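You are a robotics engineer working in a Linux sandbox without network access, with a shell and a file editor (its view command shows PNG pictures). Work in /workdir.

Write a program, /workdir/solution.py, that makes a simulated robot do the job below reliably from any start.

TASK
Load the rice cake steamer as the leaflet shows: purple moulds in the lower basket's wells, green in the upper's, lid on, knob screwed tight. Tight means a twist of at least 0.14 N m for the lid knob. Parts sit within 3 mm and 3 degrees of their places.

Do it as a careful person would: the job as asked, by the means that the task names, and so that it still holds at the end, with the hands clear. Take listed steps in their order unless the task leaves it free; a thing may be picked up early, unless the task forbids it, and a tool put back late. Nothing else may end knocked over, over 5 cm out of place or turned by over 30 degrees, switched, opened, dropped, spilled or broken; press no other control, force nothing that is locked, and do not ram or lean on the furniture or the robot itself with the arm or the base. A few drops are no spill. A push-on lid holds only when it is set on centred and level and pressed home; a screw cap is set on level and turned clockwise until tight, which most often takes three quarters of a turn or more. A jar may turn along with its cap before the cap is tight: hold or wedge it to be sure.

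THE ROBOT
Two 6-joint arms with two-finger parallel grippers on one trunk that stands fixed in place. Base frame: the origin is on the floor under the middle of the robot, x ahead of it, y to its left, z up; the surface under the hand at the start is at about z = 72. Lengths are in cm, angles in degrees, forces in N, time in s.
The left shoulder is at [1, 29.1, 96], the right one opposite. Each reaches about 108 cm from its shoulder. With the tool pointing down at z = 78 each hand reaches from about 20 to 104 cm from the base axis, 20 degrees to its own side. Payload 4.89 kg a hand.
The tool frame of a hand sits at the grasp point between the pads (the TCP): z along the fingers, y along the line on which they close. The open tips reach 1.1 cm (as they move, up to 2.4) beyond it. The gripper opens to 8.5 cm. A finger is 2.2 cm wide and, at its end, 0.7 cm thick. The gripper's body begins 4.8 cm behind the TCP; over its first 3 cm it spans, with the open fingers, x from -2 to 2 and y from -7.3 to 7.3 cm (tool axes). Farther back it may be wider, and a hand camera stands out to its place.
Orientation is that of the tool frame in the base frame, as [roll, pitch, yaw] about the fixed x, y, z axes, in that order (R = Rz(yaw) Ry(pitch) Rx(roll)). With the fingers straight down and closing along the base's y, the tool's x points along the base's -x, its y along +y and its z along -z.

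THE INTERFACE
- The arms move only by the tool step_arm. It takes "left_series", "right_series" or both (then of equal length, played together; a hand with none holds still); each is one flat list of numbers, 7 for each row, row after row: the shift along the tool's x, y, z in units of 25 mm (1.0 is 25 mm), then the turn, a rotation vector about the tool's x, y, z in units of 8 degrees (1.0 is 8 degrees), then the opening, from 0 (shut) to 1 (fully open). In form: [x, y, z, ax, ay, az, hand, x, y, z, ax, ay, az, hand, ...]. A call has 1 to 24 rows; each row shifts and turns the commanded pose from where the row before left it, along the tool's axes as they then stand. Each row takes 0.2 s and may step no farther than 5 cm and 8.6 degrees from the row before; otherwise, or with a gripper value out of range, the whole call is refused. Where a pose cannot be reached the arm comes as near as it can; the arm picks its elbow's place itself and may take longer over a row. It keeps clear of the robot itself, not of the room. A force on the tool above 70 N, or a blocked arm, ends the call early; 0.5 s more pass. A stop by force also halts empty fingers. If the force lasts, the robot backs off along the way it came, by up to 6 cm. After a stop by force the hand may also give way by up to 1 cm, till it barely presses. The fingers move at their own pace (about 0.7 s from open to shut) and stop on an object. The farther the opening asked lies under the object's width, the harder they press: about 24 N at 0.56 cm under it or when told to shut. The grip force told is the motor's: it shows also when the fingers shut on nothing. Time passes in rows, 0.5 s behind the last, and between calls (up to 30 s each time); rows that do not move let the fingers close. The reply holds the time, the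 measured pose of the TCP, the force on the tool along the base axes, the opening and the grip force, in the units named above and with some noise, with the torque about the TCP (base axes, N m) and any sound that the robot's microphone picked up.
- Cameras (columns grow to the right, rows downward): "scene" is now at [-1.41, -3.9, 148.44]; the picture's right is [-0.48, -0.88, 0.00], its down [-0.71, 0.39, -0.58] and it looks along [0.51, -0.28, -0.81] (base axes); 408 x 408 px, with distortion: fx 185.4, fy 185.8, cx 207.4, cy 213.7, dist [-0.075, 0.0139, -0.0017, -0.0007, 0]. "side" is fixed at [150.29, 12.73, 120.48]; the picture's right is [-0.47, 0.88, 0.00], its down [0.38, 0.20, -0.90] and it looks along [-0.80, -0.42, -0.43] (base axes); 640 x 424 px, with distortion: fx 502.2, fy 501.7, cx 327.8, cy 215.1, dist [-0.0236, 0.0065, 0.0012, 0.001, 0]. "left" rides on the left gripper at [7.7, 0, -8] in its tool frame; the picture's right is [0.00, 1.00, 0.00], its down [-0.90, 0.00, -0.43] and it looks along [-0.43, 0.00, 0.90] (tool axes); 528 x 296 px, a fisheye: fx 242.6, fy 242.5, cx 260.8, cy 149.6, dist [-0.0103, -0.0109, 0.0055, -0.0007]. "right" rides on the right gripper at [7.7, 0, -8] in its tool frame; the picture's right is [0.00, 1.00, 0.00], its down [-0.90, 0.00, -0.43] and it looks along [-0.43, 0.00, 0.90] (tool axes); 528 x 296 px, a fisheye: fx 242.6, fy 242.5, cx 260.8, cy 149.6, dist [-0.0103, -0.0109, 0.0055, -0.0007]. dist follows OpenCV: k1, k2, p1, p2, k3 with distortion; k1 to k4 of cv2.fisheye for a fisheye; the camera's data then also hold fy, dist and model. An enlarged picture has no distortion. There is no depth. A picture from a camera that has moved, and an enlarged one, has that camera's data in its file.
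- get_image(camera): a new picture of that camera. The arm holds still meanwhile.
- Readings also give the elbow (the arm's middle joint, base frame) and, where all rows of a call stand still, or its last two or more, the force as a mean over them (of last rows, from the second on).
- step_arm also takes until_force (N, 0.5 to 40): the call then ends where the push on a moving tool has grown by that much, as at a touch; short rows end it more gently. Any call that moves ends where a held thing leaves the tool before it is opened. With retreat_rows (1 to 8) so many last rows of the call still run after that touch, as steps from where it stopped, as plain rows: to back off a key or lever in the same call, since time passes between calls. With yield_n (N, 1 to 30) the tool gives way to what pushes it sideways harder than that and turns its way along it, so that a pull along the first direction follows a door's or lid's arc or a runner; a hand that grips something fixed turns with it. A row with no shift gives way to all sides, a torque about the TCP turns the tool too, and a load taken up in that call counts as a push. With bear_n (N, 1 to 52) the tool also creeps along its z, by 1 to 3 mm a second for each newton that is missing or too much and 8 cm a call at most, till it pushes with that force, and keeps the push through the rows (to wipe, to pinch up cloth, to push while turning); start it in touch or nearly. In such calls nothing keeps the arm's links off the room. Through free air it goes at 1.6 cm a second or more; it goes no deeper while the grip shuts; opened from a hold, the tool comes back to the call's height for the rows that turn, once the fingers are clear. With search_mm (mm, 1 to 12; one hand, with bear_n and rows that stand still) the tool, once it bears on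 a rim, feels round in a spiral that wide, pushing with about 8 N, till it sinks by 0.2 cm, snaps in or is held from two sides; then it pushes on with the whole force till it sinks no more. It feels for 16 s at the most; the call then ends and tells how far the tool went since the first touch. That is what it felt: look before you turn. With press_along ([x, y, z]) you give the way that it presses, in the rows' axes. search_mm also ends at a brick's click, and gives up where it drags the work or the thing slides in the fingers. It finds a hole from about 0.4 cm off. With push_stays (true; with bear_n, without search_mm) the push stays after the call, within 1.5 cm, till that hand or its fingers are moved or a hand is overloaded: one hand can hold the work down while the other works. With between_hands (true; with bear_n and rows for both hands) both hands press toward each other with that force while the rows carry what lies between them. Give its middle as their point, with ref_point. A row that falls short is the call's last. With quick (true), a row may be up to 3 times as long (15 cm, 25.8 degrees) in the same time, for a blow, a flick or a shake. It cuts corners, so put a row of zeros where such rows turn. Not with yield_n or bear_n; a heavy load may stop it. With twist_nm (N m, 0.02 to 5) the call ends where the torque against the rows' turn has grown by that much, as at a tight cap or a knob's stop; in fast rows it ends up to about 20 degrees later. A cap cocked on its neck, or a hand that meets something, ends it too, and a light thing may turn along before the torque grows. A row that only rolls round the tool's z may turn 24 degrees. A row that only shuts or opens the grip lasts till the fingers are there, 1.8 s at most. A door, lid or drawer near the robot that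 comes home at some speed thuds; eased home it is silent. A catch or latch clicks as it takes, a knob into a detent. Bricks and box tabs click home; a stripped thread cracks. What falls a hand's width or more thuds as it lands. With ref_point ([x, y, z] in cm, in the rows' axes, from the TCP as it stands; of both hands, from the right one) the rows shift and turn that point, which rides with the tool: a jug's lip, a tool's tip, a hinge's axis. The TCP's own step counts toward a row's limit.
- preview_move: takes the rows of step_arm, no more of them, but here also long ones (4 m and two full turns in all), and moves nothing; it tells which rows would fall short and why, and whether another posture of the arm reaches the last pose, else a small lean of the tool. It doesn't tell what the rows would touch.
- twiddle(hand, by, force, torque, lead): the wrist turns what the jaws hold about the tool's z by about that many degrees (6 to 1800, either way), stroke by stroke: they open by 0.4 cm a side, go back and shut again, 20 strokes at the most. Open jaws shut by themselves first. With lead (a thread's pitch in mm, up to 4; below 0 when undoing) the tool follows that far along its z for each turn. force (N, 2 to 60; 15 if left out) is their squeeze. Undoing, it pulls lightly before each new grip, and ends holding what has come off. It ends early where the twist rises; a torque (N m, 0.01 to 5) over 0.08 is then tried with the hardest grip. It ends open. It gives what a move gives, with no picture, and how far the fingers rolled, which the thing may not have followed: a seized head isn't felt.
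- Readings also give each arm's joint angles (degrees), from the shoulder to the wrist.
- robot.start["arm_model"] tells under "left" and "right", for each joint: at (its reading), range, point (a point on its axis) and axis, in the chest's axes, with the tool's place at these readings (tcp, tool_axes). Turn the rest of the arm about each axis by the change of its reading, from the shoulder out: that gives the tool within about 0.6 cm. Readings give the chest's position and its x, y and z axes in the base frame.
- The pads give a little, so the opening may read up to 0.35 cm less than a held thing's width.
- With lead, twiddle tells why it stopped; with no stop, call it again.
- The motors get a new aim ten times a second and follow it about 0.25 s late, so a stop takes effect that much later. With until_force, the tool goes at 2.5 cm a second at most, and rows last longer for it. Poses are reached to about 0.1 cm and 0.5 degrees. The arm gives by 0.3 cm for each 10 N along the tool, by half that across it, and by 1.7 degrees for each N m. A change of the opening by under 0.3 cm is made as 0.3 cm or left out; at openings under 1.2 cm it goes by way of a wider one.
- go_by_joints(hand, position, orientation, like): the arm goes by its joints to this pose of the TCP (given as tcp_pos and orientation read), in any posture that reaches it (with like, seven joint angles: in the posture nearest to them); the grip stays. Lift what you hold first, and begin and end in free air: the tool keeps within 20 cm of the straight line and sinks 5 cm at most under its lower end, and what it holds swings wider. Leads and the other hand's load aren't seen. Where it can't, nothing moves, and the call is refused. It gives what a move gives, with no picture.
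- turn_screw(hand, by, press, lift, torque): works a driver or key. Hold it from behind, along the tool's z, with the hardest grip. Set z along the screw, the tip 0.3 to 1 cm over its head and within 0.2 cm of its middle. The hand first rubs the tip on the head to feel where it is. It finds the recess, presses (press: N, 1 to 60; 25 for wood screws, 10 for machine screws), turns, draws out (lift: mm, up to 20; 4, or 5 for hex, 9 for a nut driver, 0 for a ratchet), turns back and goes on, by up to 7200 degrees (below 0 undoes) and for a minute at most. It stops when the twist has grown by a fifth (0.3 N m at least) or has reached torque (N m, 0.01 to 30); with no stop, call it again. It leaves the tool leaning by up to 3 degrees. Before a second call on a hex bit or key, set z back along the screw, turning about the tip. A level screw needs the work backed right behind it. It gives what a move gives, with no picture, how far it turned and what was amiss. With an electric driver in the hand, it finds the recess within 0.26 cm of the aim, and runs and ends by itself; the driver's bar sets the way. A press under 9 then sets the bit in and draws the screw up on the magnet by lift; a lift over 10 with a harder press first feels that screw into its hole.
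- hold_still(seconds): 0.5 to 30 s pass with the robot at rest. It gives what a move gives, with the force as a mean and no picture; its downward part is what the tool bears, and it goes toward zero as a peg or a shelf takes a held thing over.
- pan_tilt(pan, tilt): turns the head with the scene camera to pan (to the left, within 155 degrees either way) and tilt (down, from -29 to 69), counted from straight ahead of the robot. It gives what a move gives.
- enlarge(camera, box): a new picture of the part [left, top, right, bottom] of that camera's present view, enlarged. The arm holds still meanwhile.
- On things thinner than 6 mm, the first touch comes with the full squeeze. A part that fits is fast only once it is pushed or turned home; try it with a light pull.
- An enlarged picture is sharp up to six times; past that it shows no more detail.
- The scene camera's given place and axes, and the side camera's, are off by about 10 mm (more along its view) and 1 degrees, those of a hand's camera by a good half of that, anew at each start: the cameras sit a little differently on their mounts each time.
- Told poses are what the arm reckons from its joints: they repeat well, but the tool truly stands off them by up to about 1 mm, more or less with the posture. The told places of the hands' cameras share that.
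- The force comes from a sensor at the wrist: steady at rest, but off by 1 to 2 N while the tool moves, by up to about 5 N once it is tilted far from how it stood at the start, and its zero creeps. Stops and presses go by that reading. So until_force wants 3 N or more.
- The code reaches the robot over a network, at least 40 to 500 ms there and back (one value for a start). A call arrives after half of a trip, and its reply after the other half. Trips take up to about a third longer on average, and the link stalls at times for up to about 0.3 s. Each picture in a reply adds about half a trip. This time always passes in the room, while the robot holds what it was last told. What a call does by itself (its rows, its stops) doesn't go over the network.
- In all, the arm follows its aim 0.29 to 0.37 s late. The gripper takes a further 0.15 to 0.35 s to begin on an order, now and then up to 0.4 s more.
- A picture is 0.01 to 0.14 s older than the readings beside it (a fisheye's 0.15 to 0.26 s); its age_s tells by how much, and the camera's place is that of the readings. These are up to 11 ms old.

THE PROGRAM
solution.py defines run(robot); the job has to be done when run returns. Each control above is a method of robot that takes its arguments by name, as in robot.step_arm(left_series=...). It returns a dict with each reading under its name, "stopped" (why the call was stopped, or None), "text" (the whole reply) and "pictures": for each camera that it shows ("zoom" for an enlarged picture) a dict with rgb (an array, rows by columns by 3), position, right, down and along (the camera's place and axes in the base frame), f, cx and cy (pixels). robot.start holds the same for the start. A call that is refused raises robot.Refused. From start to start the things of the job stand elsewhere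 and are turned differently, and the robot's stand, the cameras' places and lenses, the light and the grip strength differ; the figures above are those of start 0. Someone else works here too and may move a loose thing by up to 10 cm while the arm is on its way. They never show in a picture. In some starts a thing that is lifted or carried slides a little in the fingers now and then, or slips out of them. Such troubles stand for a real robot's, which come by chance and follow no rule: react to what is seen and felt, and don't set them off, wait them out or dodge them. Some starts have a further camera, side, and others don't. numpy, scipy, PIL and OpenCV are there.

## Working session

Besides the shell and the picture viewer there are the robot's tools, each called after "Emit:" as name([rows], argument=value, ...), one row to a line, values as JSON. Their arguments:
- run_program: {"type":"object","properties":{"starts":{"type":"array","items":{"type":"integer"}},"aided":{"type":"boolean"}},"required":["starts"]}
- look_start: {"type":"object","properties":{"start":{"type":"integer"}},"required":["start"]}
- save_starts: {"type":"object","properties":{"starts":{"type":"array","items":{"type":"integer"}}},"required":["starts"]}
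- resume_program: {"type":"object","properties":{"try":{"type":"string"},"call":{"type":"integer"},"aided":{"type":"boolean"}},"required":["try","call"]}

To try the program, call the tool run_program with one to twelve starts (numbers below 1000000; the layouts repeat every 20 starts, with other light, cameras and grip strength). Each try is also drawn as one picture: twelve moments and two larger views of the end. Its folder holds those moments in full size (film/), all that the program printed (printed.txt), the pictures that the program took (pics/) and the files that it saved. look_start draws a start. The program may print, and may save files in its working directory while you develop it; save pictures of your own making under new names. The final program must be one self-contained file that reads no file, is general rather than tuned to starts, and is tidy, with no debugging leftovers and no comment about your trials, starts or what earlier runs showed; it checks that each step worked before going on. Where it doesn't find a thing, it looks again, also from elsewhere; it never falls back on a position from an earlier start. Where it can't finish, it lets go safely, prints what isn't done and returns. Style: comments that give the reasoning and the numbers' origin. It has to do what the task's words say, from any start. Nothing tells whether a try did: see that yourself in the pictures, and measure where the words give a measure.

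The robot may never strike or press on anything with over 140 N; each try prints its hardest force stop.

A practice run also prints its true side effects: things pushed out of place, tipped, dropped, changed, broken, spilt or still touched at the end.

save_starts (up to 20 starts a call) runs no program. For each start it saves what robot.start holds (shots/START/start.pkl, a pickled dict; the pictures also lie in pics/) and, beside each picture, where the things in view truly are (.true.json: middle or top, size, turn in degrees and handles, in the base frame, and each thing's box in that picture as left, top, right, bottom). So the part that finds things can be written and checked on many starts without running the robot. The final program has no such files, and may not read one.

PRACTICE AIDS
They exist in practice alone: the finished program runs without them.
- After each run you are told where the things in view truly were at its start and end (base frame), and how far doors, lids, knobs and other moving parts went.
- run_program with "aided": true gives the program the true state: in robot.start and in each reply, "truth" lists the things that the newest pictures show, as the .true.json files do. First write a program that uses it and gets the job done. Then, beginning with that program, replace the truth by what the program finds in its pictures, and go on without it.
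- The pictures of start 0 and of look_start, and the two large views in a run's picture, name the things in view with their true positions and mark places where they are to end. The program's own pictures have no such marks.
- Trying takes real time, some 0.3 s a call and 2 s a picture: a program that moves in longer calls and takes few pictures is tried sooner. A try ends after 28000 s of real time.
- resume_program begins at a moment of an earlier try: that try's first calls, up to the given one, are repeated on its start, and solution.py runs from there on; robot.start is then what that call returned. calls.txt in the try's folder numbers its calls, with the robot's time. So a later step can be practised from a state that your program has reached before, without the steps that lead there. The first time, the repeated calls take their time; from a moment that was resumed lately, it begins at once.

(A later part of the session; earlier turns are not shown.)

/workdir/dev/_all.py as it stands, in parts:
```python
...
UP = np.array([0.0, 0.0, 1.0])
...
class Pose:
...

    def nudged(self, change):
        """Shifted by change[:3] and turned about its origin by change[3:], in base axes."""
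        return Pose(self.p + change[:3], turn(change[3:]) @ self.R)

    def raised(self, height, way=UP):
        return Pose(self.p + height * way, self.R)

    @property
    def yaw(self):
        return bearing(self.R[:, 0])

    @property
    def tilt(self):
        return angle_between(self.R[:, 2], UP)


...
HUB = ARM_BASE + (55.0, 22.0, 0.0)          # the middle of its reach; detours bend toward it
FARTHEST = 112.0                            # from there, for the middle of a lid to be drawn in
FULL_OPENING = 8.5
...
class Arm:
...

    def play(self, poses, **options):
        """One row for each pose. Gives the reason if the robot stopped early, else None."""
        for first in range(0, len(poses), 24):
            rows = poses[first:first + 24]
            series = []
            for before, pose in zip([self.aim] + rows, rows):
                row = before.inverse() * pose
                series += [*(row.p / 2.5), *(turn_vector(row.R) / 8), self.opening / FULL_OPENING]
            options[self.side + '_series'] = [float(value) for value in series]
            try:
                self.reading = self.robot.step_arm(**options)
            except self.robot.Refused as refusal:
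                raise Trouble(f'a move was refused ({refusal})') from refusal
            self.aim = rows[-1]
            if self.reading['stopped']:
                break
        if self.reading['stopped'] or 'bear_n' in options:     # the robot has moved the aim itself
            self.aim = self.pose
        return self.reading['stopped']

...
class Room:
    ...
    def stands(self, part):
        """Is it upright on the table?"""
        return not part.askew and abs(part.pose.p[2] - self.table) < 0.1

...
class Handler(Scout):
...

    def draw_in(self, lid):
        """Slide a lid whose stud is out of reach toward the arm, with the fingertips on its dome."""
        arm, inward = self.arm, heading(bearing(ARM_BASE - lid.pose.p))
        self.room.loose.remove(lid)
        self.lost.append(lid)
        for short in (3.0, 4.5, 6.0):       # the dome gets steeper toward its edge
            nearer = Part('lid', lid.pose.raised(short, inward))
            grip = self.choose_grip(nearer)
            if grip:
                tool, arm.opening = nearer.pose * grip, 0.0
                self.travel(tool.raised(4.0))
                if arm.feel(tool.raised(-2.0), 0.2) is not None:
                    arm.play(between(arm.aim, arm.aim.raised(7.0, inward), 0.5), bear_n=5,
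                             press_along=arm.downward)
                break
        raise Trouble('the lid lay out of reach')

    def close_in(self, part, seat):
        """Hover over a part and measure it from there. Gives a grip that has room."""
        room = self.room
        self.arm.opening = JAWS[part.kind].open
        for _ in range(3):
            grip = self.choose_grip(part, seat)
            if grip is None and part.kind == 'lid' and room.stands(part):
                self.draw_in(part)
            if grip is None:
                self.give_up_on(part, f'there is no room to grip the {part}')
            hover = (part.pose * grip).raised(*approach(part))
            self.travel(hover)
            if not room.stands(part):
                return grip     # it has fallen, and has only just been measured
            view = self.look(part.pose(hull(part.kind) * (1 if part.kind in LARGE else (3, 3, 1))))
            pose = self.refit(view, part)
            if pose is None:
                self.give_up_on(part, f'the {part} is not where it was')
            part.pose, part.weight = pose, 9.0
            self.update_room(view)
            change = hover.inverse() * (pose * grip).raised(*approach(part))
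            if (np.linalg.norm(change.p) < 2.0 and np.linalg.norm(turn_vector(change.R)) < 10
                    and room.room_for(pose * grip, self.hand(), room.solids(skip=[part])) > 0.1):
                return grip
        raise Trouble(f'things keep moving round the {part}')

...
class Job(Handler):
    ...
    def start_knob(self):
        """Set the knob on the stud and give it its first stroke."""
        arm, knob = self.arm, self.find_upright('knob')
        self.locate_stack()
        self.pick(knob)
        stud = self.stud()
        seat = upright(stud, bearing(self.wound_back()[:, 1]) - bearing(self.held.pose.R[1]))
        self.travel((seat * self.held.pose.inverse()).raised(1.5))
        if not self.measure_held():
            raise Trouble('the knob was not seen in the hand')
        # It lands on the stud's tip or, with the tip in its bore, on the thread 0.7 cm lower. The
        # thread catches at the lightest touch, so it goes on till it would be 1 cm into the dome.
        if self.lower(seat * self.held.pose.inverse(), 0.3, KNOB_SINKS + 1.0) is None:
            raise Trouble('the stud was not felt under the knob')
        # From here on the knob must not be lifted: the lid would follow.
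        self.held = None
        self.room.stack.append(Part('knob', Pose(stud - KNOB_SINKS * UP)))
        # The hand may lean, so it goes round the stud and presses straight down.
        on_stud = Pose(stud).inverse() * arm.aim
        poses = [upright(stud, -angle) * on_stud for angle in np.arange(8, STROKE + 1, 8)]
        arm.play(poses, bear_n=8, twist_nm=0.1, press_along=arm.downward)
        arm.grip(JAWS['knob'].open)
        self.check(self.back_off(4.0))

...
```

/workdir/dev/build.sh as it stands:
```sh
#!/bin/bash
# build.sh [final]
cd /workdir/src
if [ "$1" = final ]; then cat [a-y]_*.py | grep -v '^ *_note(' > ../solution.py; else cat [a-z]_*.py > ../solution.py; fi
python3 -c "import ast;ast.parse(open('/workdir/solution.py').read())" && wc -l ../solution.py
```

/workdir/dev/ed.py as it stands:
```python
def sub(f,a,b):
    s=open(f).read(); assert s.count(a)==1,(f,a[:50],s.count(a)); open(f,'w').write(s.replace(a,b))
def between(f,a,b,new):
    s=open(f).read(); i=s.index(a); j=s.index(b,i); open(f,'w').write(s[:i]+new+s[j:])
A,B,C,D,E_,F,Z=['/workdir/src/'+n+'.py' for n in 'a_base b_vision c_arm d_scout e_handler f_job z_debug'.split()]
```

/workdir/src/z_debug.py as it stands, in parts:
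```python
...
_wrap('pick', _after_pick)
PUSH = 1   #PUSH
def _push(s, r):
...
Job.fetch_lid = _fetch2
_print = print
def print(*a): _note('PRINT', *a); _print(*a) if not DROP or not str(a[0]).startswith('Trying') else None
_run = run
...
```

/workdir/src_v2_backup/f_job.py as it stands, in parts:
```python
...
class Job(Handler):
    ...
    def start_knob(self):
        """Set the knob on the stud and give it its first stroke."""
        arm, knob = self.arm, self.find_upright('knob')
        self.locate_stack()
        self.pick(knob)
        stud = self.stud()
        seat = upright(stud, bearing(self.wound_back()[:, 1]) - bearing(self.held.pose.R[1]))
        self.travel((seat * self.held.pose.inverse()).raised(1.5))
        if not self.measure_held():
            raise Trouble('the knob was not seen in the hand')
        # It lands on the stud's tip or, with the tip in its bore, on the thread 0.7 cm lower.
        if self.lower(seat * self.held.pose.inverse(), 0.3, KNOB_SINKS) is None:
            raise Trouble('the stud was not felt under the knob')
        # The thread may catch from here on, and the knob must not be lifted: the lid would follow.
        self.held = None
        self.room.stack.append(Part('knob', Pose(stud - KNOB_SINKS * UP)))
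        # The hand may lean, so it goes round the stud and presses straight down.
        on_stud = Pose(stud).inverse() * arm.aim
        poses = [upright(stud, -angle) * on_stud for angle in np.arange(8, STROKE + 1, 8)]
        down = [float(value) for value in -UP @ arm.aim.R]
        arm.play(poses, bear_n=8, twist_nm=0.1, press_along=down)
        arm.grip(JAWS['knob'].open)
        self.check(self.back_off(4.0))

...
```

Emit:
run_program(starts=[209,204,206], aided=true)

```text
start 209: the program ran to its end; ended at 485 s after 224 calls; force stops 0; side effects: none; picture: runs/034_start209/film.png
truly, at the start (base frame, cm): steamer pot middle [72.0, -27.7, 74.7], turned -180.0 degrees; steamer basket middle [98.1, -30.5, 74.4], turned 140.0 degrees; purple cake mould middle [88.7, -12.9, 73.4], turned 74.0 degrees; purple cake mould middle [72.5, -11.2, 73.4], turned 82.0 degrees; purple cake mould middle [55.0, -12.9, 73.4], turned 16.0 degrees; purple cake mould middle [78.8, -10.0, 73.4], turned 94.0 degrees; purple cake mould middle [62.3, -14.2, 73.4], turned 174.0 degrees; steamer basket middle [48.5, -30.9, 74.4], turned -142.0 degrees; green cake mould middle [35.0, -9.9, 73.4], turned -18.0 degrees; green cake mould middle [42.2, -12.9, 73.4], turned 45.0 degrees; green cake mould middle [65.6, -7.3, 73.4], turned 29.0 degrees; green cake mould middle [28.3, -8.3, 73.4], turned -25.0 degrees; green cake mould middle [57.2, -6.3, 73.4], turned 168.0 degrees; steamer lid middle [107.6, -13.3, 73.9], turned -176.0 degrees; lid knob middle [31.0, -34.0, 73.4], turned -133.0 degrees; steamer leaflet middle [72.0, -48.8, 85.3], turned -180.0 degrees
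truly, at the end (base frame, cm): steamer pot middle [66.2, -28.3, 74.7], turned 175.0 degrees; steamer basket middle [66.1, -28.4, 79.1], turned 175.0 degrees; purple cake mould middle [65.6, -33.0, 78.5], turned 38.0 degrees; purple cake mould middle [69.1, -24.8, 78.5], turned 146.0 degrees; purple cake mould middle [61.6, -29.4, 78.5], turned 70.0 degrees; purple cake mould middle [70.4, -30.3, 78.5], turned 108.0 degrees; purple cake mould middle [63.7, -24.4, 78.5], turned 58.0 degrees; steamer basket middle [42.0, -24.9, 74.4], turned -143.0 degrees; green cake mould middle [35.0, -9.9, 73.4], turned -18.0 degrees; green cake mould middle [42.2, -12.9, 73.4], turned 45.0 degrees; green cake mould middle [65.6, -7.3, 73.4], turned 29.0 degrees; green cake mould middle [28.3, -8.3, 73.4], turned -25.0 degrees; green cake mould middle [57.2, -6.3, 73.4], turned 168.0 degrees; steamer lid middle [112.9, -10.7, 73.9], turned -166.0 degrees; lid knob middle [31.0, -34.0, 73.4], turned -133.0 degrees
Trying again: the lid is not where it was.
Trying again: the lid lay out of reach.
Trying again: the lid lay out of reach.
Trying again: the lid lay out of reach.
Trying again: the lid lay out of reach.
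Trying again: the lid lay out of reach.
Trying again: the lid lay out of reach.
Stopped: the lid lay out of reach. Not done: the upper basket, the green moulds, the lid, the knob.

start 204: the program ran to its end; ended at 749 s after 346 calls; force stops 0; side effects: none; picture: runs/034_start204/film.png
truly, at the start (base frame, cm): steamer pot middle [72.0, -32.7, 74.7], turned -180.0 degrees; steamer basket middle [96.5, -35.2, 74.4], turned 140.0 degrees; purple cake mould middle [72.6, -12.1, 73.4], turned -112.0 degrees; purple cake mould middle [93.3, -16.4, 73.4], turned 138.0 degrees; purple cake mould middle [75.7, -19.2, 73.4], turned -58.0 degrees; purple cake mould middle [84.5, -12.8, 73.4], turned -98.0 degrees; purple cake mould middle [55.5, -15.8, 73.4], turned -162.0 degrees; steamer basket middle [48.5, -35.9, 74.4], turned -142.0 degrees; green cake mould middle [30.9, -14.0, 73.4], turned 138.0 degrees; green cake mould middle [62.2, -12.6, 73.4], turned 119.0 degrees; green cake mould middle [43.5, -18.0, 73.4], turned 152.0 degrees; green cake mould middle [30.7, -32.2, 73.4], turned -80.0 degrees; green cake mould middle [39.2, -10.8, 73.4], turned 150.0 degrees; steamer lid middle [107.2, -19.7, 73.9], turned -180.0 degrees; lid knob middle [28.9, -23.8, 73.4], turned -107.0 degrees; steamer leaflet middle [72.0, -53.8, 85.3], turned -180.0 degrees
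truly, at the end (base frame, cm): steamer pot middle [67.3, -33.5, 74.7], turned 178.0 degrees; steamer basket middle [67.2, -33.5, 79.1], turned 178.0 degrees; purple cake mould middle [64.6, -29.6, 78.5], turned -53.0 degrees; purple cake mould middle [67.0, -38.1, 78.5], turned 156.0 degrees; purple cake mould middle [70.0, -29.8, 78.5], turned -90.0 degrees; purple cake mould middle [71.6, -35.1, 78.5], turned 160.0 degrees; purple cake mould middle [62.8, -34.8, 78.5], turned -114.0 degrees; steamer basket middle [67.0, -33.5, 83.2], turned 178.0 degrees; green cake mould middle [64.4, -29.6, 82.6], turned -165.0 degrees; green cake mould middle [66.8, -38.1, 82.6], turned 57.0 degrees; green cake mould middle [69.8, -29.8, 82.6], turned -141.0 degrees; green cake mould middle [62.4, -34.7, 82.6], turned -62.0 degrees; green cake mould middle [71.4, -35.2, 82.6], turned 18.0 degrees; steamer lid middle [113.2, -18.0, 73.9], turned -178.0 degrees; lid knob middle [28.9, -23.8, 73.4], turned -107.0 degrees
Trying again: the lid is not where it was.
Trying again: the lid lay out of reach.
Trying again: the lid lay out of reach.
Trying again: the lid lay out of reach.
Trying again: the lid lay out of reach.
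Trying again: the lid lay out of reach.
Trying again: the lid lay out of reach.
Stopped: the lid lay out of reach. Not done: the lid, the knob.

start 206: the program ran to its end; ended at 525 s after 224 calls; force stops 0; side effects: none; picture: runs/034_start206/film.png
truly, at the start (base frame, cm): steamer pot middle [72.0, -32.7, 74.7], turned -180.0 degrees; steamer basket middle [95.2, -35.9, 74.4], turned 142.0 degrees; purple cake mould middle [74.0, -11.0, 73.4], turned -30.0 degrees; purple cake mould middle [88.6, -19.0, 73.4], turned -10.0 degrees; purple cake mould middle [80.7, -14.4, 73.4], turned 167.0 degrees; purple cake mould middle [95.2, -15.7, 73.4], turned -27.0 degrees; purple cake mould middle [64.7, -17.2, 73.4], turned -166.0 degrees; steamer basket middle [48.5, -35.9, 74.4], turned -142.0 degrees; green cake mould middle [37.0, -12.9, 73.4], turned 130.0 degrees; green cake mould middle [67.2, -9.9, 73.4], turned 55.0 degrees; green cake mould middle [28.7, -12.9, 73.4], turned -55.0 degrees; green cake mould middle [56.5, -18.0, 73.4], turned 146.0 degrees; green cake mould middle [71.2, -19.3, 73.4], turned 11.0 degrees; steamer lid middle [108.9, -18.6, 73.9], turned -176.0 degrees; lid knob middle [29.8, -27.6, 73.4], turned 126.0 degrees; steamer leaflet middle [72.5, -54.2, 85.3], turned 179.0 degrees
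truly, at the end (base frame, cm): steamer pot middle [65.1, -33.7, 74.7], turned 178.0 degrees; steamer basket middle [64.9, -33.7, 79.1], turned 178.0 degrees; purple cake mould middle [62.3, -29.9, 78.5], turned -121.0 degrees; purple cake mould middle [69.3, -35.3, 78.5], turned -122.0 degrees; purple cake mould middle [67.7, -29.9, 78.5], turned -124.0 degrees; purple cake mould middle [64.8, -38.3, 78.5], turned 31.0 degrees; purple cake mould middle [60.5, -35.0, 78.5], turned -118.0 degrees; steamer basket middle [46.3, -35.9, 74.4], turned -140.0 degrees; green cake mould middle [37.0, -12.9, 73.4], turned 130.0 degrees; green cake mould middle [67.2, -9.9, 73.4], turned 55.0 degrees; green cake mould middle [28.7, -12.9, 73.4], turned -55.0 degrees; green cake mould middle [56.5, -18.0, 73.4], turned 146.0 degrees; green cake mould middle [71.2, -19.3, 73.4], turned 11.0 degrees; steamer lid middle [113.3, -17.7, 73.9], turned -177.0 degrees; lid knob middle [29.8, -27.6, 73.4], turned 126.0 degrees
Trying again: the lid is not where it was.
Trying again: the lid lay out of reach.
Trying again: the lid lay out of reach.
Trying again: the lid lay out of reach.
Trying again: the lid lay out of reach.
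Trying again: the lid lay out of reach.
Trying again: the lid lay out of reach.
Stopped: the lid lay out of reach. Not done: the upper basket, the green moulds, the lid, the knob.
```

```bash
cd /workdir/dev && python3 - <<'E'
from ed import *
between(E_,"    def draw_in(self, lid):","    def close_in(self, part, seat):","")
sub(E_,'''            if grip is None and part.kind == 'lid' and room.stands(part):
                self.draw_in(part)
''','')
between(C,'''    @property
    def downward(self):''','    def play(self, poses, **options):','')
sub(F,'''        arm.play(poses, bear_n=8, twist_nm=0.1, press_along=arm.downward)''','''        down = [float(value) for value in -UP @ arm.aim.R]
        arm.play(poses, bear_n=8, twist_nm=0.1, press_along=down)''')
sub(C,"FARTHEST = 112.0                            # from there, for the middle of a lid to be drawn in","FARTHEST = 108.0                            # from there, with the hand leaning outward")
between(Z,"PUSH = 1","_print = print\n","")
E
./build.sh
```

```text
2075 ../solution.py
```

Emit:
run_program(starts=[204,206,209,212,213,214,215,216,217,218,219,207], aided=true)

```text
start 204: the program ran to its end; ended at 624 s after 313 calls; force stops 0; side effects: none; picture: runs/035_start204/film.png
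truly, at the start (base frame, cm): steamer pot middle [72.0, -32.7, 74.7], turned -180.0 degrees; steamer basket middle [96.5, -35.2, 74.4], turned 140.0 degrees; purple cake mould middle [72.6, -12.1, 73.4], turned -112.0 degrees; purple cake mould middle [93.3, -16.4, 73.4], turned 138.0 degrees; purple cake mould middle [75.7, -19.2, 73.4], turned -58.0 degrees; purple cake mould middle [84.5, -12.8, 73.4], turned -98.0 degrees; purple cake mould middle [55.5, -15.8, 73.4], turned -162.0 degrees; steamer basket middle [48.5, -35.9, 74.4], turned -142.0 degrees; green cake mould middle [30.9, -14.0, 73.4], turned 138.0 degrees; green cake mould middle [62.2, -12.6, 73.4], turned 119.0 degrees; green cake mould middle [43.5, -18.0, 73.4], turned 152.0 degrees; green cake mould middle [30.7, -32.2, 73.4], turned -80.0 degrees; green cake mould middle [39.2, -10.8, 73.4], turned 150.0 degrees; steamer lid middle [107.2, -19.7, 73.9], turned -180.0 degrees; lid knob middle [28.9, -23.8, 73.4], turned -107.0 degrees; steamer leaflet middle [72.0, -53.8, 85.3], turned -180.0 degrees
truly, at the end (base frame, cm): steamer pot middle [72.1, -32.7, 74.7], turned 180.0 degrees; steamer basket middle [72.1, -32.7, 79.1], turned 180.0 degrees; purple cake mould middle [69.3, -28.9, 78.5], turned -42.0 degrees; purple cake mould middle [72.2, -37.2, 78.5], turned 158.0 degrees; purple cake mould middle [74.8, -28.9, 78.5], turned -99.0 degrees; purple cake mould middle [76.6, -34.1, 78.5], turned 161.0 degrees; purple cake mould middle [67.8, -34.0, 78.5], turned -112.0 degrees; steamer basket middle [72.2, -32.7, 83.2], turned 180.0 degrees; green cake mould middle [69.5, -28.9, 82.6], turned 129.0 degrees; green cake mould middle [72.2, -37.4, 82.6], turned 159.0 degrees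; green cake mould middle [75.0, -28.9, 82.6], turned -148.0 degrees; green cake mould middle [67.8, -34.1, 82.6], turned -60.0 degrees; green cake mould middle [76.7, -34.2, 82.6], turned -140.0 degrees; steamer lid middle [72.4, -32.7, 86.8], turned 168.0 degrees; lid knob middle [72.4, -32.7, 89.1], turned 167.0 degrees; steamer leaflet middle [72.0, -53.8, 85.3], turned -180.0 degrees
Trying again: the fingers missed the green mould.
The knob is tight at 0.23 N m.
The steamer is loaded and closed.

start 206: the program ran to its end; ended at 639 s after 320 calls; force stops 0; side effects: none; picture: runs/035_start206/film.png
truly, at the start (base frame, cm): steamer pot middle [72.0, -32.7, 74.7], turned -180.0 degrees; steamer basket middle [95.2, -35.9, 74.4], turned 142.0 degrees; purple cake mould middle [74.0, -11.0, 73.4], turned -30.0 degrees; purple cake mould middle [88.6, -19.0, 73.4], turned -10.0 degrees; purple cake mould middle [80.7, -14.4, 73.4], turned 167.0 degrees; purple cake mould middle [95.2, -15.7, 73.4], turned -27.0 degrees; purple cake mould middle [64.7, -17.2, 73.4], turned -166.0 degrees; steamer basket middle [48.5, -35.9, 74.4], turned -142.0 degrees; green cake mould middle [37.0, -12.9, 73.4], turned 130.0 degrees; green cake mould middle [67.2, -9.9, 73.4], turned 55.0 degrees; green cake mould middle [28.7, -12.9, 73.4], turned -55.0 degrees; green cake mould middle [56.5, -18.0, 73.4], turned 146.0 degrees; green cake mould middle [71.2, -19.3, 73.4], turned 11.0 degrees; steamer lid middle [108.9, -18.6, 73.9], turned -176.0 degrees; lid knob middle [29.8, -27.6, 73.4], turned 126.0 degrees; steamer leaflet middle [72.5, -54.2, 85.3], turned 179.0 degrees
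truly, at the end (base frame, cm): steamer pot middle [72.0, -32.7, 74.7], turned 180.0 degrees; steamer basket middle [72.1, -32.7, 79.1], turned 180.0 degrees; purple cake mould middle [69.4, -29.0, 78.5], turned -120.0 degrees; purple cake mould middle [76.5, -34.2, 78.5], turned -110.0 degrees; purple cake mould middle [74.8, -29.0, 78.5], turned -123.0 degrees; purple cake mould middle [72.1, -37.2, 78.5], turned 23.0 degrees; purple cake mould middle [67.7, -34.2, 78.5], turned -116.0 degrees; steamer basket middle [72.0, -32.8, 83.2], turned 180.0 degrees; green cake mould middle [69.3, -29.2, 82.6], turned 20.0 degrees; green cake mould middle [72.0, -37.5, 82.6], turned 22.0 degrees; green cake mould middle [67.7, -34.3, 82.6], turned -15.0 degrees; green cake mould middle [74.8, -29.1, 82.6], turned -164.0 degrees; green cake mould middle [76.5, -34.3, 82.6], turned 101.0 degrees; steamer lid middle [72.0, -32.9, 86.8], turned 178.0 degrees; lid knob middle [72.0, -32.9, 89.1], turned 55.0 degrees; steamer leaflet middle [72.5, -54.2, 85.3], turned 179.0 degrees
The knob is tight at 0.24 N m.
The steamer is loaded and closed.

start 209: the program ran to its end; ended at 623 s after 318 calls; force stops 0; side effects: none; picture: runs/035_start209/film.png
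truly, at the start (base frame, cm): steamer pot middle [72.0, -27.7, 74.7], turned -180.0 degrees; steamer basket middle [98.1, -30.5, 74.4], turned 140.0 degrees; purple cake mould middle [88.7, -12.9, 73.4], turned 74.0 degrees; purple cake mould middle [72.5, -11.2, 73.4], turned 82.0 degrees; purple cake mould middle [55.0, -12.9, 73.4], turned 16.0 degrees; purple cake mould middle [78.8, -10.0, 73.4], turned 94.0 degrees; purple cake mould middle [62.3, -14.2, 73.4], turned 174.0 degrees; steamer basket middle [48.5, -30.9, 74.4], turned -142.0 degrees; green cake mould middle [35.0, -9.9, 73.4], turned -18.0 degrees; green cake mould middle [42.2, -12.9, 73.4], turned 45.0 degrees; green cake mould middle [65.6, -7.3, 73.4], turned 29.0 degrees; green cake mould middle [28.3, -8.3, 73.4], turned -25.0 degrees; green cake mould middle [57.2, -6.3, 73.4], turned 168.0 degrees; steamer lid middle [107.6, -13.3, 73.9], turned -176.0 degrees; lid knob middle [31.0, -34.0, 73.4], turned -133.0 degrees; steamer leaflet middle [72.0, -48.8, 85.3], turned -180.0 degrees
truly, at the end (base frame, cm): steamer pot middle [72.0, -27.7, 74.7], turned 180.0 degrees; steamer basket middle [72.1, -27.7, 79.1], turned 180.0 degrees; purple cake mould middle [72.1, -32.3, 78.5], turned 44.0 degrees; purple cake mould middle [74.9, -23.9, 78.5], turned 142.0 degrees; purple cake mould middle [67.8, -29.1, 78.5], turned -104.0 degrees; purple cake mould middle [76.6, -29.2, 78.5], turned 124.0 degrees; purple cake mould middle [69.4, -23.9, 78.5], turned -117.0 degrees; steamer basket middle [72.0, -27.6, 83.2], turned 180.0 degrees; green cake mould middle [69.4, -23.9, 82.6], turned -109.0 degrees; green cake mould middle [74.7, -23.9, 82.6], turned 105.0 degrees; green cake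 mould middle [71.9, -32.3, 82.6], turned -2.0 degrees; green cake mould middle [67.7, -29.0, 82.6], turned 14.0 degrees; green cake mould middle [76.4, -29.2, 82.6], turned -134.0 degrees; steamer lid middle [72.0, -27.7, 86.8], turned 171.0 degrees; lid knob middle [72.0, -27.7, 89.1], turned 147.0 degrees; steamer leaflet middle [72.0, -48.8, 85.3], turned -180.0 degrees
The knob is tight at 0.26 N m.
The steamer is loaded and closed.

start 212: the program ran to its end; ended at 717 s after 308 calls; force stops 0; side effects: none; picture: runs/035_start212/film.png
truly, at the start (base frame, cm): steamer pot middle [72.0, -32.7, 74.7], turned -180.0 degrees; steamer basket middle [95.2, -35.9, 74.4], turned 142.0 degrees; purple cake mould middle [84.5, -19.1, 73.4], turned 6.0 degrees; purple cake mould middle [91.9, -18.9, 73.4], turned -82.0 degrees; purple cake mould middle [64.8, -12.3, 73.4], turned -39.0 degrees; purple cake mould middle [74.4, -17.5, 73.4], turned -39.0 degrees; purple cake mould middle [89.0, -12.2, 73.4], turned -54.0 degrees; steamer basket middle [48.5, -35.9, 74.4], turned -142.0 degrees; green cake mould middle [41.0, -11.8, 73.4], turned 66.0 degrees; green cake mould middle [30.7, -16.5, 73.4], turned -32.0 degrees; green cake mould middle [51.6, -16.8, 73.4], turned -75.0 degrees; green cake mould middle [37.9, -18.5, 73.4], turned 178.0 degrees; green cake mould middle [51.4, -10.7, 73.4], turned -79.0 degrees; steamer lid middle [105.8, -19.3, 73.9], turned 173.0 degrees; lid knob middle [29.4, -28.4, 73.4], turned 52.0 degrees; steamer leaflet middle [70.5, -54.3, 85.3], turned -180.0 degrees
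truly, at the end (base frame, cm): steamer pot middle [72.0, -32.7, 74.7], turned 180.0 degrees; steamer basket middle [72.1, -32.7, 79.1], turned -180.0 degrees; purple cake mould middle [74.8, -28.9, 78.5], turned -104.0 degrees; purple cake mould middle [72.2, -37.2, 78.5], turned -32.0 degrees; purple cake mould middle [67.7, -34.1, 78.5], turned 10.0 degrees; purple cake mould middle [69.4, -29.0, 78.5], turned 21.0 degrees; purple cake mould middle [76.6, -34.1, 78.5], turned -154.0 degrees; steamer basket middle [72.0, -32.7, 83.2], turned -180.0 degrees; green cake mould middle [74.8, -28.9, 82.6], turned 136.0 degrees; green cake mould middle [67.6, -34.1, 82.6], turned -162.0 degrees; green cake mould middle [76.5, -34.1, 82.6], turned 5.0 degrees; green cake mould middle [69.2, -28.8, 82.6], turned -122.0 degrees; green cake mould middle [71.9, -37.3, 82.6], turned -49.0 degrees; steamer lid middle [71.9, -32.7, 86.8], turned 166.0 degrees; lid knob middle [71.9, -32.7, 89.1], turned -15.0 degrees; steamer leaflet middle [70.5, -54.3, 85.3], turned -180.0 degrees
The knob is tight at 0.23 N m.
The steamer is loaded and closed.

start 213: the program ran to its end; ended at 585 s after 297 calls; force stops 0; side effects: none; picture: runs/035_start213/film.png
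truly, at the start (base frame, cm): steamer pot middle [72.0, -32.7, 74.7], turned -180.0 degrees; steamer basket middle [95.2, -35.9, 74.4], turned 142.0 degrees; purple cake mould middle [73.5, -12.2, 73.4], turned -89.0 degrees; purple cake mould middle [84.3, -15.7, 73.4], turned 89.0 degrees; purple cake mould middle [53.8, -18.5, 73.4], turned -67.0 degrees; purple cake mould middle [70.7, -19.1, 73.4], turned -100.0 degrees; purple cake mould middle [36.1, -18.7, 73.4], turned 23.0 degrees; steamer basket middle [48.5, -35.9, 74.4], turned -142.0 degrees; green cake mould middle [44.4, -18.4, 73.4], turned 136.0 degrees; green cake mould middle [64.0, -17.6, 73.4], turned 177.0 degrees; green cake mould middle [57.3, -10.7, 73.4], turned -98.0 degrees; green cake mould middle [27.7, -20.7, 73.4], turned 86.0 degrees; green cake mould middle [46.9, -11.5, 73.4], turned -76.0 degrees; steamer lid middle [106.3, -19.2, 73.9], turned 174.0 degrees; lid knob middle [31.6, -40.0, 73.4], turned 102.0 degrees; steamer leaflet middle [72.0, -53.8, 85.3], turned -180.0 degrees
truly, at the end (base frame, cm): steamer pot middle [72.0, -32.6, 74.7], turned 180.0 degrees; steamer basket middle [72.0, -32.7, 79.1], turned 180.0 degrees; purple cake mould middle [76.4, -34.2, 78.5], turned -179.0 degrees; purple cake mould middle [72.0, -37.3, 78.5], turned 130.0 degrees; purple cake mould middle [69.3, -28.9, 78.5], turned -7.0 degrees; purple cake mould middle [74.7, -29.0, 78.5], turned -150.0 degrees; purple cake mould middle [67.6, -34.1, 78.5], turned 74.0 degrees; steamer basket middle [71.9, -32.7, 83.2], turned 180.0 degrees; green cake mould middle [69.2, -28.9, 82.6], turned -164.0 degrees; green cake mould middle [71.9, -37.2, 82.6], turned -112.0 degrees; green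 cake mould middle [76.4, -34.2, 82.6], turned 162.0 degrees; green cake mould middle [67.6, -34.0, 82.6], turned -44.0 degrees; green cake mould middle [74.7, -28.9, 82.6], turned -7.0 degrees; steamer lid middle [71.9, -32.7, 86.8], turned 170.0 degrees; lid knob middle [71.9, -32.7, 89.1], turned 39.0 degrees; steamer leaflet middle [72.0, -53.8, 85.3], turned -180.0 degrees
The knob is tight at 0.23 N m.
The steamer is loaded and closed.

start 214: the program ran to its end; ended at 345 s after 144 calls; force stops 0; side effects: none; picture: runs/035_start214/film.png
truly, at the start (base frame, cm): steamer pot middle [69.8, -34.0, 74.7], turned 180.0 degrees; steamer basket middle [95.2, -35.9, 74.4], turned 142.0 degrees; purple cake mould middle [64.6, -19.4, 73.4], turned 34.0 degrees; purple cake mould middle [77.5, -18.3, 73.4], turned 75.0 degrees; purple cake mould middle [44.7, -20.0, 73.4], turned 69.0 degrees; purple cake mould middle [55.2, -35.3, 73.4], turned 133.0 degrees; purple cake mould middle [90.3, -18.0, 73.4], turned 173.0 degrees; steamer basket middle [33.3, -40.7, 74.4], turned -70.0 degrees; green cake mould middle [51.4, -20.6, 73.4], turned -34.0 degrees; green cake mould middle [63.0, -12.8, 73.4], turned 161.0 degrees; green cake mould middle [36.2, -22.5, 73.4], turned -75.0 degrees; green cake mould middle [29.4, -21.4, 73.4], turned 102.0 degrees; green cake mould middle [36.8, -13.9, 73.4], turned -119.0 degrees; steamer lid middle [107.0, -19.1, 73.9], turned -179.0 degrees; lid knob middle [29.1, -15.6, 73.4], turned -95.0 degrees; steamer leaflet middle [72.0, -53.8, 85.3], turned -180.0 degrees
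truly, at the end (base frame, cm): steamer pot middle [69.8, -34.0, 74.7], turned 180.0 degrees; steamer basket middle [95.2, -35.9, 74.4], turned 142.0 degrees; purple cake mould middle [64.6, -19.4, 73.4], turned 34.0 degrees; purple cake mould middle [77.5, -18.3, 73.4], turned 75.0 degrees; purple cake mould middle [44.7, -20.0, 73.4], turned 69.0 degrees; purple cake mould middle [55.2, -35.3, 73.4], turned 133.0 degrees; purple cake mould middle [90.3, -18.0, 73.4], turned 173.0 degrees; steamer basket middle [33.3, -40.7, 74.4], turned -70.0 degrees; green cake mould middle [51.4, -20.6, 73.4], turned -34.0 degrees; green cake mould middle [63.0, -12.8, 73.4], turned 161.0 degrees; green cake mould middle [36.2, -22.5, 73.4], turned -75.0 degrees; green cake mould middle [29.4, -21.4, 73.4], turned 102.0 degrees; green cake mould middle [36.8, -13.9, 73.4], turned -119.0 degrees; steamer lid middle [107.0, -19.1, 73.9], turned -179.0 degrees; lid knob middle [29.1, -15.6, 73.4], turned -95.0 degrees
Trying again: the arm stopped (it fell short of its aim).
Trying again: the arm stopped (it fell short of its aim).
Trying again: the arm stopped (it fell short of its aim).
Trying again: the arm stopped (it fell short of its aim).
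Trying again: the arm stopped (it fell short of its aim).
Trying again: the arm stopped (it fell short of its aim).
Trying again: the arm stopped (it fell short of its aim).
Stopped: the arm stopped (it fell short of its aim). Not done: the lower basket, the purple moulds, the upper basket, the green moulds, the lid, the knob.

start 215: the program ran to its end; ended at 694 s after 321 calls; force stops 0; side effects: none; picture: runs/035_start215/film.png
truly, at the start (base frame, cm): steamer pot middle [72.0, -27.7, 74.7], turned -180.0 degrees; steamer basket middle [95.2, -30.9, 74.4], turned 142.0 degrees; purple cake mould middle [81.9, -7.4, 73.4], turned -15.0 degrees; purple cake mould middle [91.8, -11.9, 73.4], turned -141.0 degrees; purple cake mould middle [77.6, -15.2, 73.4], turned 70.0 degrees; purple cake mould middle [51.7, -13.2, 73.4], turned -92.0 degrees; purple cake mould middle [66.8, -13.2, 73.4], turned 12.0 degrees; steamer basket middle [48.5, -30.9, 74.4], turned -142.0 degrees; green cake mould middle [58.6, -7.4, 73.4], turned -129.0 degrees; green cake mould middle [44.1, -6.7, 73.4], turned 174.0 degrees; green cake mould middle [34.9, -13.8, 73.4], turned -164.0 degrees; green cake mould middle [30.2, -24.7, 73.4], turned -70.0 degrees; green cake mould middle [74.1, -7.6, 73.4], turned 139.0 degrees; steamer lid middle [107.6, -15.2, 73.9], turned 176.0 degrees; lid knob middle [31.4, -36.5, 73.4], turned 157.0 degrees; steamer leaflet middle [72.8, -49.5, 85.3], turned -180.0 degrees
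truly, at the end (base frame, cm): steamer pot middle [72.0, -27.7, 74.7], turned 180.0 degrees; steamer basket middle [72.1, -27.6, 79.1], turned -180.0 degrees; purple cake mould middle [76.6, -29.0, 78.5], turned 45.0 degrees; purple cake mould middle [72.2, -32.3, 78.5], turned -172.0 degrees; purple cake mould middle [74.9, -23.9, 78.5], turned 50.0 degrees; purple cake mould middle [67.8, -29.1, 78.5], turned -42.0 degrees; purple cake mould middle [69.5, -23.9, 78.5], turned 82.0 degrees; steamer basket middle [72.2, -27.7, 83.2], turned -180.0 degrees; green cake mould middle [76.7, -29.1, 82.6], turned -69.0 degrees; green cake mould middle [75.0, -23.9, 82.6], turned -126.0 degrees; green cake mould middle [69.6, -24.0, 82.6], turned 86.0 degrees; green cake mould middle [67.9, -29.1, 82.6], turned -11.0 degrees; green cake mould middle [72.3, -32.4, 82.6], turned 109.0 degrees; steamer lid middle [72.2, -27.8, 86.8], turned 179.0 degrees; lid knob middle [72.2, -27.8, 89.1], turned 88.0 degrees; steamer leaflet middle [72.8, -49.5, 85.3], turned -180.0 degrees
The knob is tight at 0.23 N m.
The steamer is loaded and closed.

start 216: the program ran to its end; ended at 669 s after 296 calls; force stops 0; side effects: none; picture: runs/035_start216/film.png
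truly, at the start (base frame, cm): steamer pot middle [70.6, -32.5, 74.7], turned -177.0 degrees; steamer basket middle [97.2, -35.5, 74.4], turned 148.0 degrees; purple cake mould middle [66.5, -13.7, 73.4], turned 121.0 degrees; purple cake mould middle [93.6, -13.0, 73.4], turned 106.0 degrees; purple cake mould middle [59.4, -13.2, 73.4], turned 78.0 degrees; purple cake mould middle [80.8, -13.9, 73.4], turned 12.0 degrees; purple cake mould middle [41.5, -11.8, 73.4], turned -120.0 degrees; steamer basket middle [47.3, -32.8, 74.4], turned -5.0 degrees; green cake mould middle [32.7, -14.6, 73.4], turned -49.0 degrees; green cake mould middle [52.8, -17.7, 73.4], turned -33.0 degrees; green cake mould middle [30.1, -32.1, 73.4], turned 11.0 degrees; green cake mould middle [29.2, -22.6, 73.4], turned -155.0 degrees; green cake mould middle [50.2, -9.7, 73.4], turned 160.0 degrees; steamer lid middle [107.2, -19.7, 73.9], turned -180.0 degrees; lid knob middle [40.0, -48.4, 73.4], turned 83.0 degrees; steamer leaflet middle [72.0, -53.8, 85.3], turned -180.0 degrees
truly, at the end (base frame, cm): steamer pot middle [70.6, -32.5, 74.7], turned -178.0 degrees; steamer basket middle [70.5, -32.5, 79.1], turned -178.0 degrees; purple cake mould middle [73.0, -28.6, 78.5], turned -179.0 degrees; purple cake mould middle [70.8, -37.1, 78.5], turned 156.0 degrees; purple cake mould middle [67.6, -28.8, 78.5], turned 138.0 degrees; purple cake mould middle [75.1, -33.8, 78.5], turned -89.0 degrees; purple cake mould middle [66.2, -34.2, 78.5], turned 110.0 degrees; steamer basket middle [70.5, -32.5, 83.2], turned -178.0 degrees; green cake mould middle [73.0, -28.7, 82.6], turned -167.0 degrees; green cake mould middle [75.0, -33.8, 82.6], turned 57.0 degrees; green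 cake mould middle [66.2, -34.2, 82.6], turned 61.0 degrees; green cake mould middle [67.6, -28.9, 82.6], turned -97.0 degrees; green cake mould middle [70.6, -37.2, 82.6], turned -160.0 degrees; steamer lid middle [70.4, -32.6, 86.8], turned 176.0 degrees; lid knob middle [70.4, -32.6, 89.1], turned 22.0 degrees; steamer leaflet middle [72.0, -53.8, 85.3], turned -180.0 degrees
The knob is tight at 0.22 N m.
The steamer is loaded and closed.

start 217: the program ran to its end; ended at 678 s after 310 calls; force stops 0; side effects: none; picture: runs/035_start217/film.png
truly, at the start (base frame, cm): steamer pot middle [72.0, -32.7, 74.7], turned -180.0 degrees; steamer basket middle [96.8, -34.6, 74.4], turned 146.0 degrees; purple cake mould middle [81.6, -13.7, 73.4], turned -50.0 degrees; purple cake mould middle [92.2, -17.3, 73.4], turned 44.0 degrees; purple cake mould middle [91.9, -9.9, 73.4], turned -55.0 degrees; purple cake mould middle [42.1, -15.2, 73.4], turned 26.0 degrees; purple cake mould middle [34.5, -12.4, 73.4], turned -96.0 degrees; steamer basket middle [48.5, -35.9, 74.4], turned -142.0 degrees; green cake mould middle [29.2, -39.8, 73.4], turned -149.0 degrees; green cake mould middle [64.2, -16.3, 73.4], turned 73.0 degrees; green cake mould middle [71.2, -12.5, 73.4], turned 126.0 degrees; green cake mould middle [30.4, -19.3, 73.4], turned -47.0 degrees; green cake mould middle [49.1, -13.1, 73.4], turned -94.0 degrees; steamer lid middle [107.2, -19.7, 73.9], turned -180.0 degrees; lid knob middle [30.7, -32.6, 73.4], turned 143.0 degrees; steamer leaflet middle [72.0, -53.8, 85.3], turned -180.0 degrees
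truly, at the end (base frame, cm): steamer pot middle [72.0, -32.7, 74.7], turned 180.0 degrees; steamer basket middle [72.0, -32.7, 79.1], turned 180.0 degrees; purple cake mould middle [74.8, -28.9, 78.5], turned 10.0 degrees; purple cake mould middle [76.5, -34.1, 78.5], turned -66.0 degrees; purple cake mould middle [72.0, -37.2, 78.5], turned -6.0 degrees; purple cake mould middle [69.3, -28.9, 78.5], turned 96.0 degrees; purple cake mould middle [67.7, -34.1, 78.5], turned 134.0 degrees; steamer basket middle [72.1, -32.8, 83.2], turned 180.0 degrees; green cake mould middle [67.7, -34.2, 82.6], turned -170.0 degrees; green cake mould middle [76.6, -34.3, 82.6], turned 154.0 degrees; green cake mould middle [72.0, -37.5, 82.6], turned 161.0 degrees; green cake mould middle [69.4, -29.0, 82.6], turned 23.0 degrees; green cake mould middle [74.9, -29.0, 82.6], turned -38.0 degrees; steamer lid middle [72.0, -32.9, 86.8], turned 169.0 degrees; lid knob middle [72.0, -32.9, 89.1], turned 70.0 degrees; steamer leaflet middle [72.0, -53.8, 85.3], turned -180.0 degrees
The knob is tight at 0.23 N m.
The steamer is loaded and closed.

start 218: the program ran to its end; ended at 701 s after 369 calls; force stops 0; side effects: none; picture: runs/035_start218/film.png
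truly, at the start (base frame, cm): steamer pot middle [72.0, -27.7, 74.7], turned -180.0 degrees; steamer basket middle [96.5, -30.3, 74.4], turned 140.0 degrees; purple cake mould middle [75.2, -6.4, 73.4], turned -46.0 degrees; purple cake mould middle [91.9, -8.5, 73.4], turned -148.0 degrees; purple cake mould middle [84.6, -9.1, 73.4], turned -28.0 degrees; purple cake mould middle [77.5, -13.1, 73.4], turned 167.0 degrees; purple cake mould middle [62.6, -11.2, 73.4], turned -132.0 degrees; steamer basket middle [48.5, -30.9, 74.4], turned -142.0 degrees; green cake mould middle [46.8, -8.1, 73.4], turned -170.0 degrees; green cake mould middle [28.6, -17.1, 73.4], turned -108.0 degrees; green cake mould middle [29.4, -7.9, 73.4], turned -112.0 degrees; green cake mould middle [39.5, -8.8, 73.4], turned 122.0 degrees; green cake mould middle [55.3, -8.7, 73.4], turned -145.0 degrees; steamer lid middle [106.5, -13.6, 73.9], turned -180.0 degrees; lid knob middle [30.9, -26.5, 73.4], turned -159.0 degrees; steamer leaflet middle [72.0, -48.8, 85.3], turned -180.0 degrees
truly, at the end (base frame, cm): steamer pot middle [72.1, -27.7, 74.7], turned 180.0 degrees; steamer basket middle [72.1, -27.7, 79.1], turned -180.0 degrees; purple cake mould middle [74.9, -23.9, 78.5], turned -156.0 degrees; purple cake mould middle [72.1, -32.2, 78.5], turned 172.0 degrees; purple cake mould middle [76.5, -29.1, 78.5], turned 32.0 degrees; purple cake mould middle [69.3, -23.9, 78.5], turned -167.0 degrees; purple cake mould middle [67.7, -29.1, 78.5], turned 98.0 degrees; steamer basket middle [72.1, -27.8, 83.2], turned -180.0 degrees; green cake mould middle [76.6, -29.3, 82.6], turned -111.0 degrees; green cake mould middle [67.7, -29.2, 82.6], turned 122.0 degrees;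 green cake mould middle [69.4, -24.0, 82.6], turned -52.0 degrees; green cake mould middle [74.8, -24.0, 82.6], turned -178.0 degrees; green cake mould middle [72.1, -32.5, 82.6], turned -176.0 degrees; steamer lid middle [72.0, -28.0, 86.8], turned 177.0 degrees; lid knob middle [72.0, -28.0, 89.1], turned -162.0 degrees; steamer leaflet middle [72.0, -48.8, 85.3], turned -180.0 degrees
Trying again: the basket slipped from the fingers.
Trying again: the lid slipped from the fingers.
The knob is tight at 0.23 N m.
The steamer is loaded and closed.

start 219: the program ran to its end; ended at 696 s after 320 calls; force stops 0; side effects: none; picture: runs/035_start219/film.png
truly, at the start (base frame, cm): steamer pot middle [72.0, -32.7, 74.7], turned -180.0 degrees; steamer basket middle [95.2, -35.9, 74.4], turned 142.0 degrees; purple cake mould middle [80.9, -19.0, 73.4], turned 168.0 degrees; purple cake mould middle [91.7, -17.9, 73.4], turned 160.0 degrees; purple cake mould middle [71.2, -20.2, 73.4], turned -80.0 degrees; purple cake mould middle [87.5, -10.0, 73.4], turned 122.0 degrees; purple cake mould middle [77.6, -12.4, 73.4], turned -56.0 degrees; steamer basket middle [48.5, -35.9, 74.4], turned -142.0 degrees; green cake mould middle [49.6, -15.7, 73.4], turned 135.0 degrees; green cake mould middle [37.0, -9.1, 73.4], turned 124.0 degrees; green cake mould middle [29.0, -23.4, 73.4], turned 16.0 degrees; green cake mould middle [64.0, -15.2, 73.4], turned -91.0 degrees; green cake mould middle [39.5, -18.5, 73.4], turned -123.0 degrees; steamer lid middle [108.5, -20.0, 73.9], turned 175.0 degrees; lid knob middle [27.7, -30.0, 73.4], turned 153.0 degrees; steamer leaflet middle [72.0, -53.8, 85.3], turned -180.0 degrees
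truly, at the end (base frame, cm): steamer pot middle [72.0, -32.7, 74.7], turned 180.0 degrees; steamer basket middle [72.0, -32.6, 79.1], turned 180.0 degrees; purple cake mould middle [74.8, -28.9, 78.5], turned -132.0 degrees; purple cake mould middle [72.0, -37.1, 78.5], turned -150.0 degrees; purple cake mould middle [67.7, -34.0, 78.5], turned -171.0 degrees; purple cake mould middle [76.5, -34.1, 78.5], turned 23.0 degrees; purple cake mould middle [69.3, -28.9, 78.5], turned 14.0 degrees; steamer basket middle [72.0, -32.7, 83.2], turned 180.0 degrees; green cake mould middle [76.4, -34.2, 82.6], turned -165.0 degrees; green cake mould middle [74.8, -28.9, 82.6], turned 174.0 degrees; green cake mould middle [67.7, -34.1, 82.6], turned -104.0 degrees; green cake mould middle [72.0, -37.4, 82.6], turned -121.0 degrees; green cake mould middle [69.3, -28.8, 82.6], turned -53.0 degrees; steamer lid middle [72.0, -32.7, 86.8], turned 163.0 degrees; lid knob middle [72.0, -32.7, 89.1], turned 85.0 degrees; steamer leaflet middle [72.0, -53.8, 85.3], turned -180.0 degrees
The knob is tight at 0.23 N m.
The steamer is loaded and closed.

start 207: the program ran to its end; ended at 601 s after 303 calls; force stops 0; side effects: none; picture: runs/035_start207/film.png
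truly, at the start (base frame, cm): steamer pot middle [72.0, -32.7, 74.7], turned -180.0 degrees; steamer basket middle [96.6, -35.6, 74.4], turned 148.0 degrees; purple cake mould middle [86.2, -18.1, 73.4], turned 166.0 degrees; purple cake mould middle [76.0, -11.1, 73.4], turned -61.0 degrees; purple cake mould middle [67.5, -13.6, 73.4], turned -123.0 degrees; purple cake mould middle [76.4, -19.9, 73.4], turned -121.0 degrees; purple cake mould middle [57.6, -15.9, 73.4], turned -132.0 degrees; steamer basket middle [48.5, -35.9, 74.4], turned -142.0 degrees; green cake mould middle [36.6, -10.4, 73.4], turned -49.0 degrees; green cake mould middle [30.5, -42.1, 73.4], turned -156.0 degrees; green cake mould middle [43.7, -14.2, 73.4], turned -117.0 degrees; green cake mould middle [29.1, -10.6, 73.4], turned -126.0 degrees; green cake mould middle [49.9, -13.0, 73.4], turned 177.0 degrees; steamer lid middle [105.6, -18.5, 73.9], turned -180.0 degrees; lid knob middle [29.9, -34.4, 73.4], turned 0.0 degrees; steamer leaflet middle [72.0, -53.8, 85.3], turned -180.0 degrees
truly, at the end (base frame, cm): steamer pot middle [72.1, -32.7, 74.7], turned 180.0 degrees; steamer basket middle [72.2, -32.7, 79.1], turned 179.0 degrees; purple cake mould middle [72.1, -37.3, 78.5], turned -144.0 degrees; purple cake mould middle [76.7, -34.2, 78.5], turned -161.0 degrees; purple cake mould middle [69.5, -28.9, 78.5], turned -73.0 degrees; purple cake mould middle [75.1, -29.0, 78.5], turned -142.0 degrees; purple cake mould middle [67.9, -34.0, 78.5], turned -72.0 degrees; steamer basket middle [72.3, -32.8, 83.2], turned 180.0 degrees; green cake mould middle [75.1, -29.0, 82.6], turned 1.0 degrees; green cake mould middle [67.9, -34.3, 82.6], turned -147.0 degrees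; green cake mould middle [76.8, -34.2, 82.6], turned -37.0 degrees; green cake mould middle [69.6, -29.1, 82.6], turned -66.0 degrees; green cake mould middle [72.4, -37.5, 82.6], turned -143.0 degrees; steamer lid middle [72.3, -33.0, 86.8], turned 177.0 degrees; lid knob middle [72.3, -33.0, 89.1], turned -55.0 degrees; steamer leaflet middle [72.0, -53.8, 85.3], turned -180.0 degrees
Trying again: the arm stopped (it fell short of its aim).
The knob is tight at 0.24 N m.
The steamer is loaded and closed.
```

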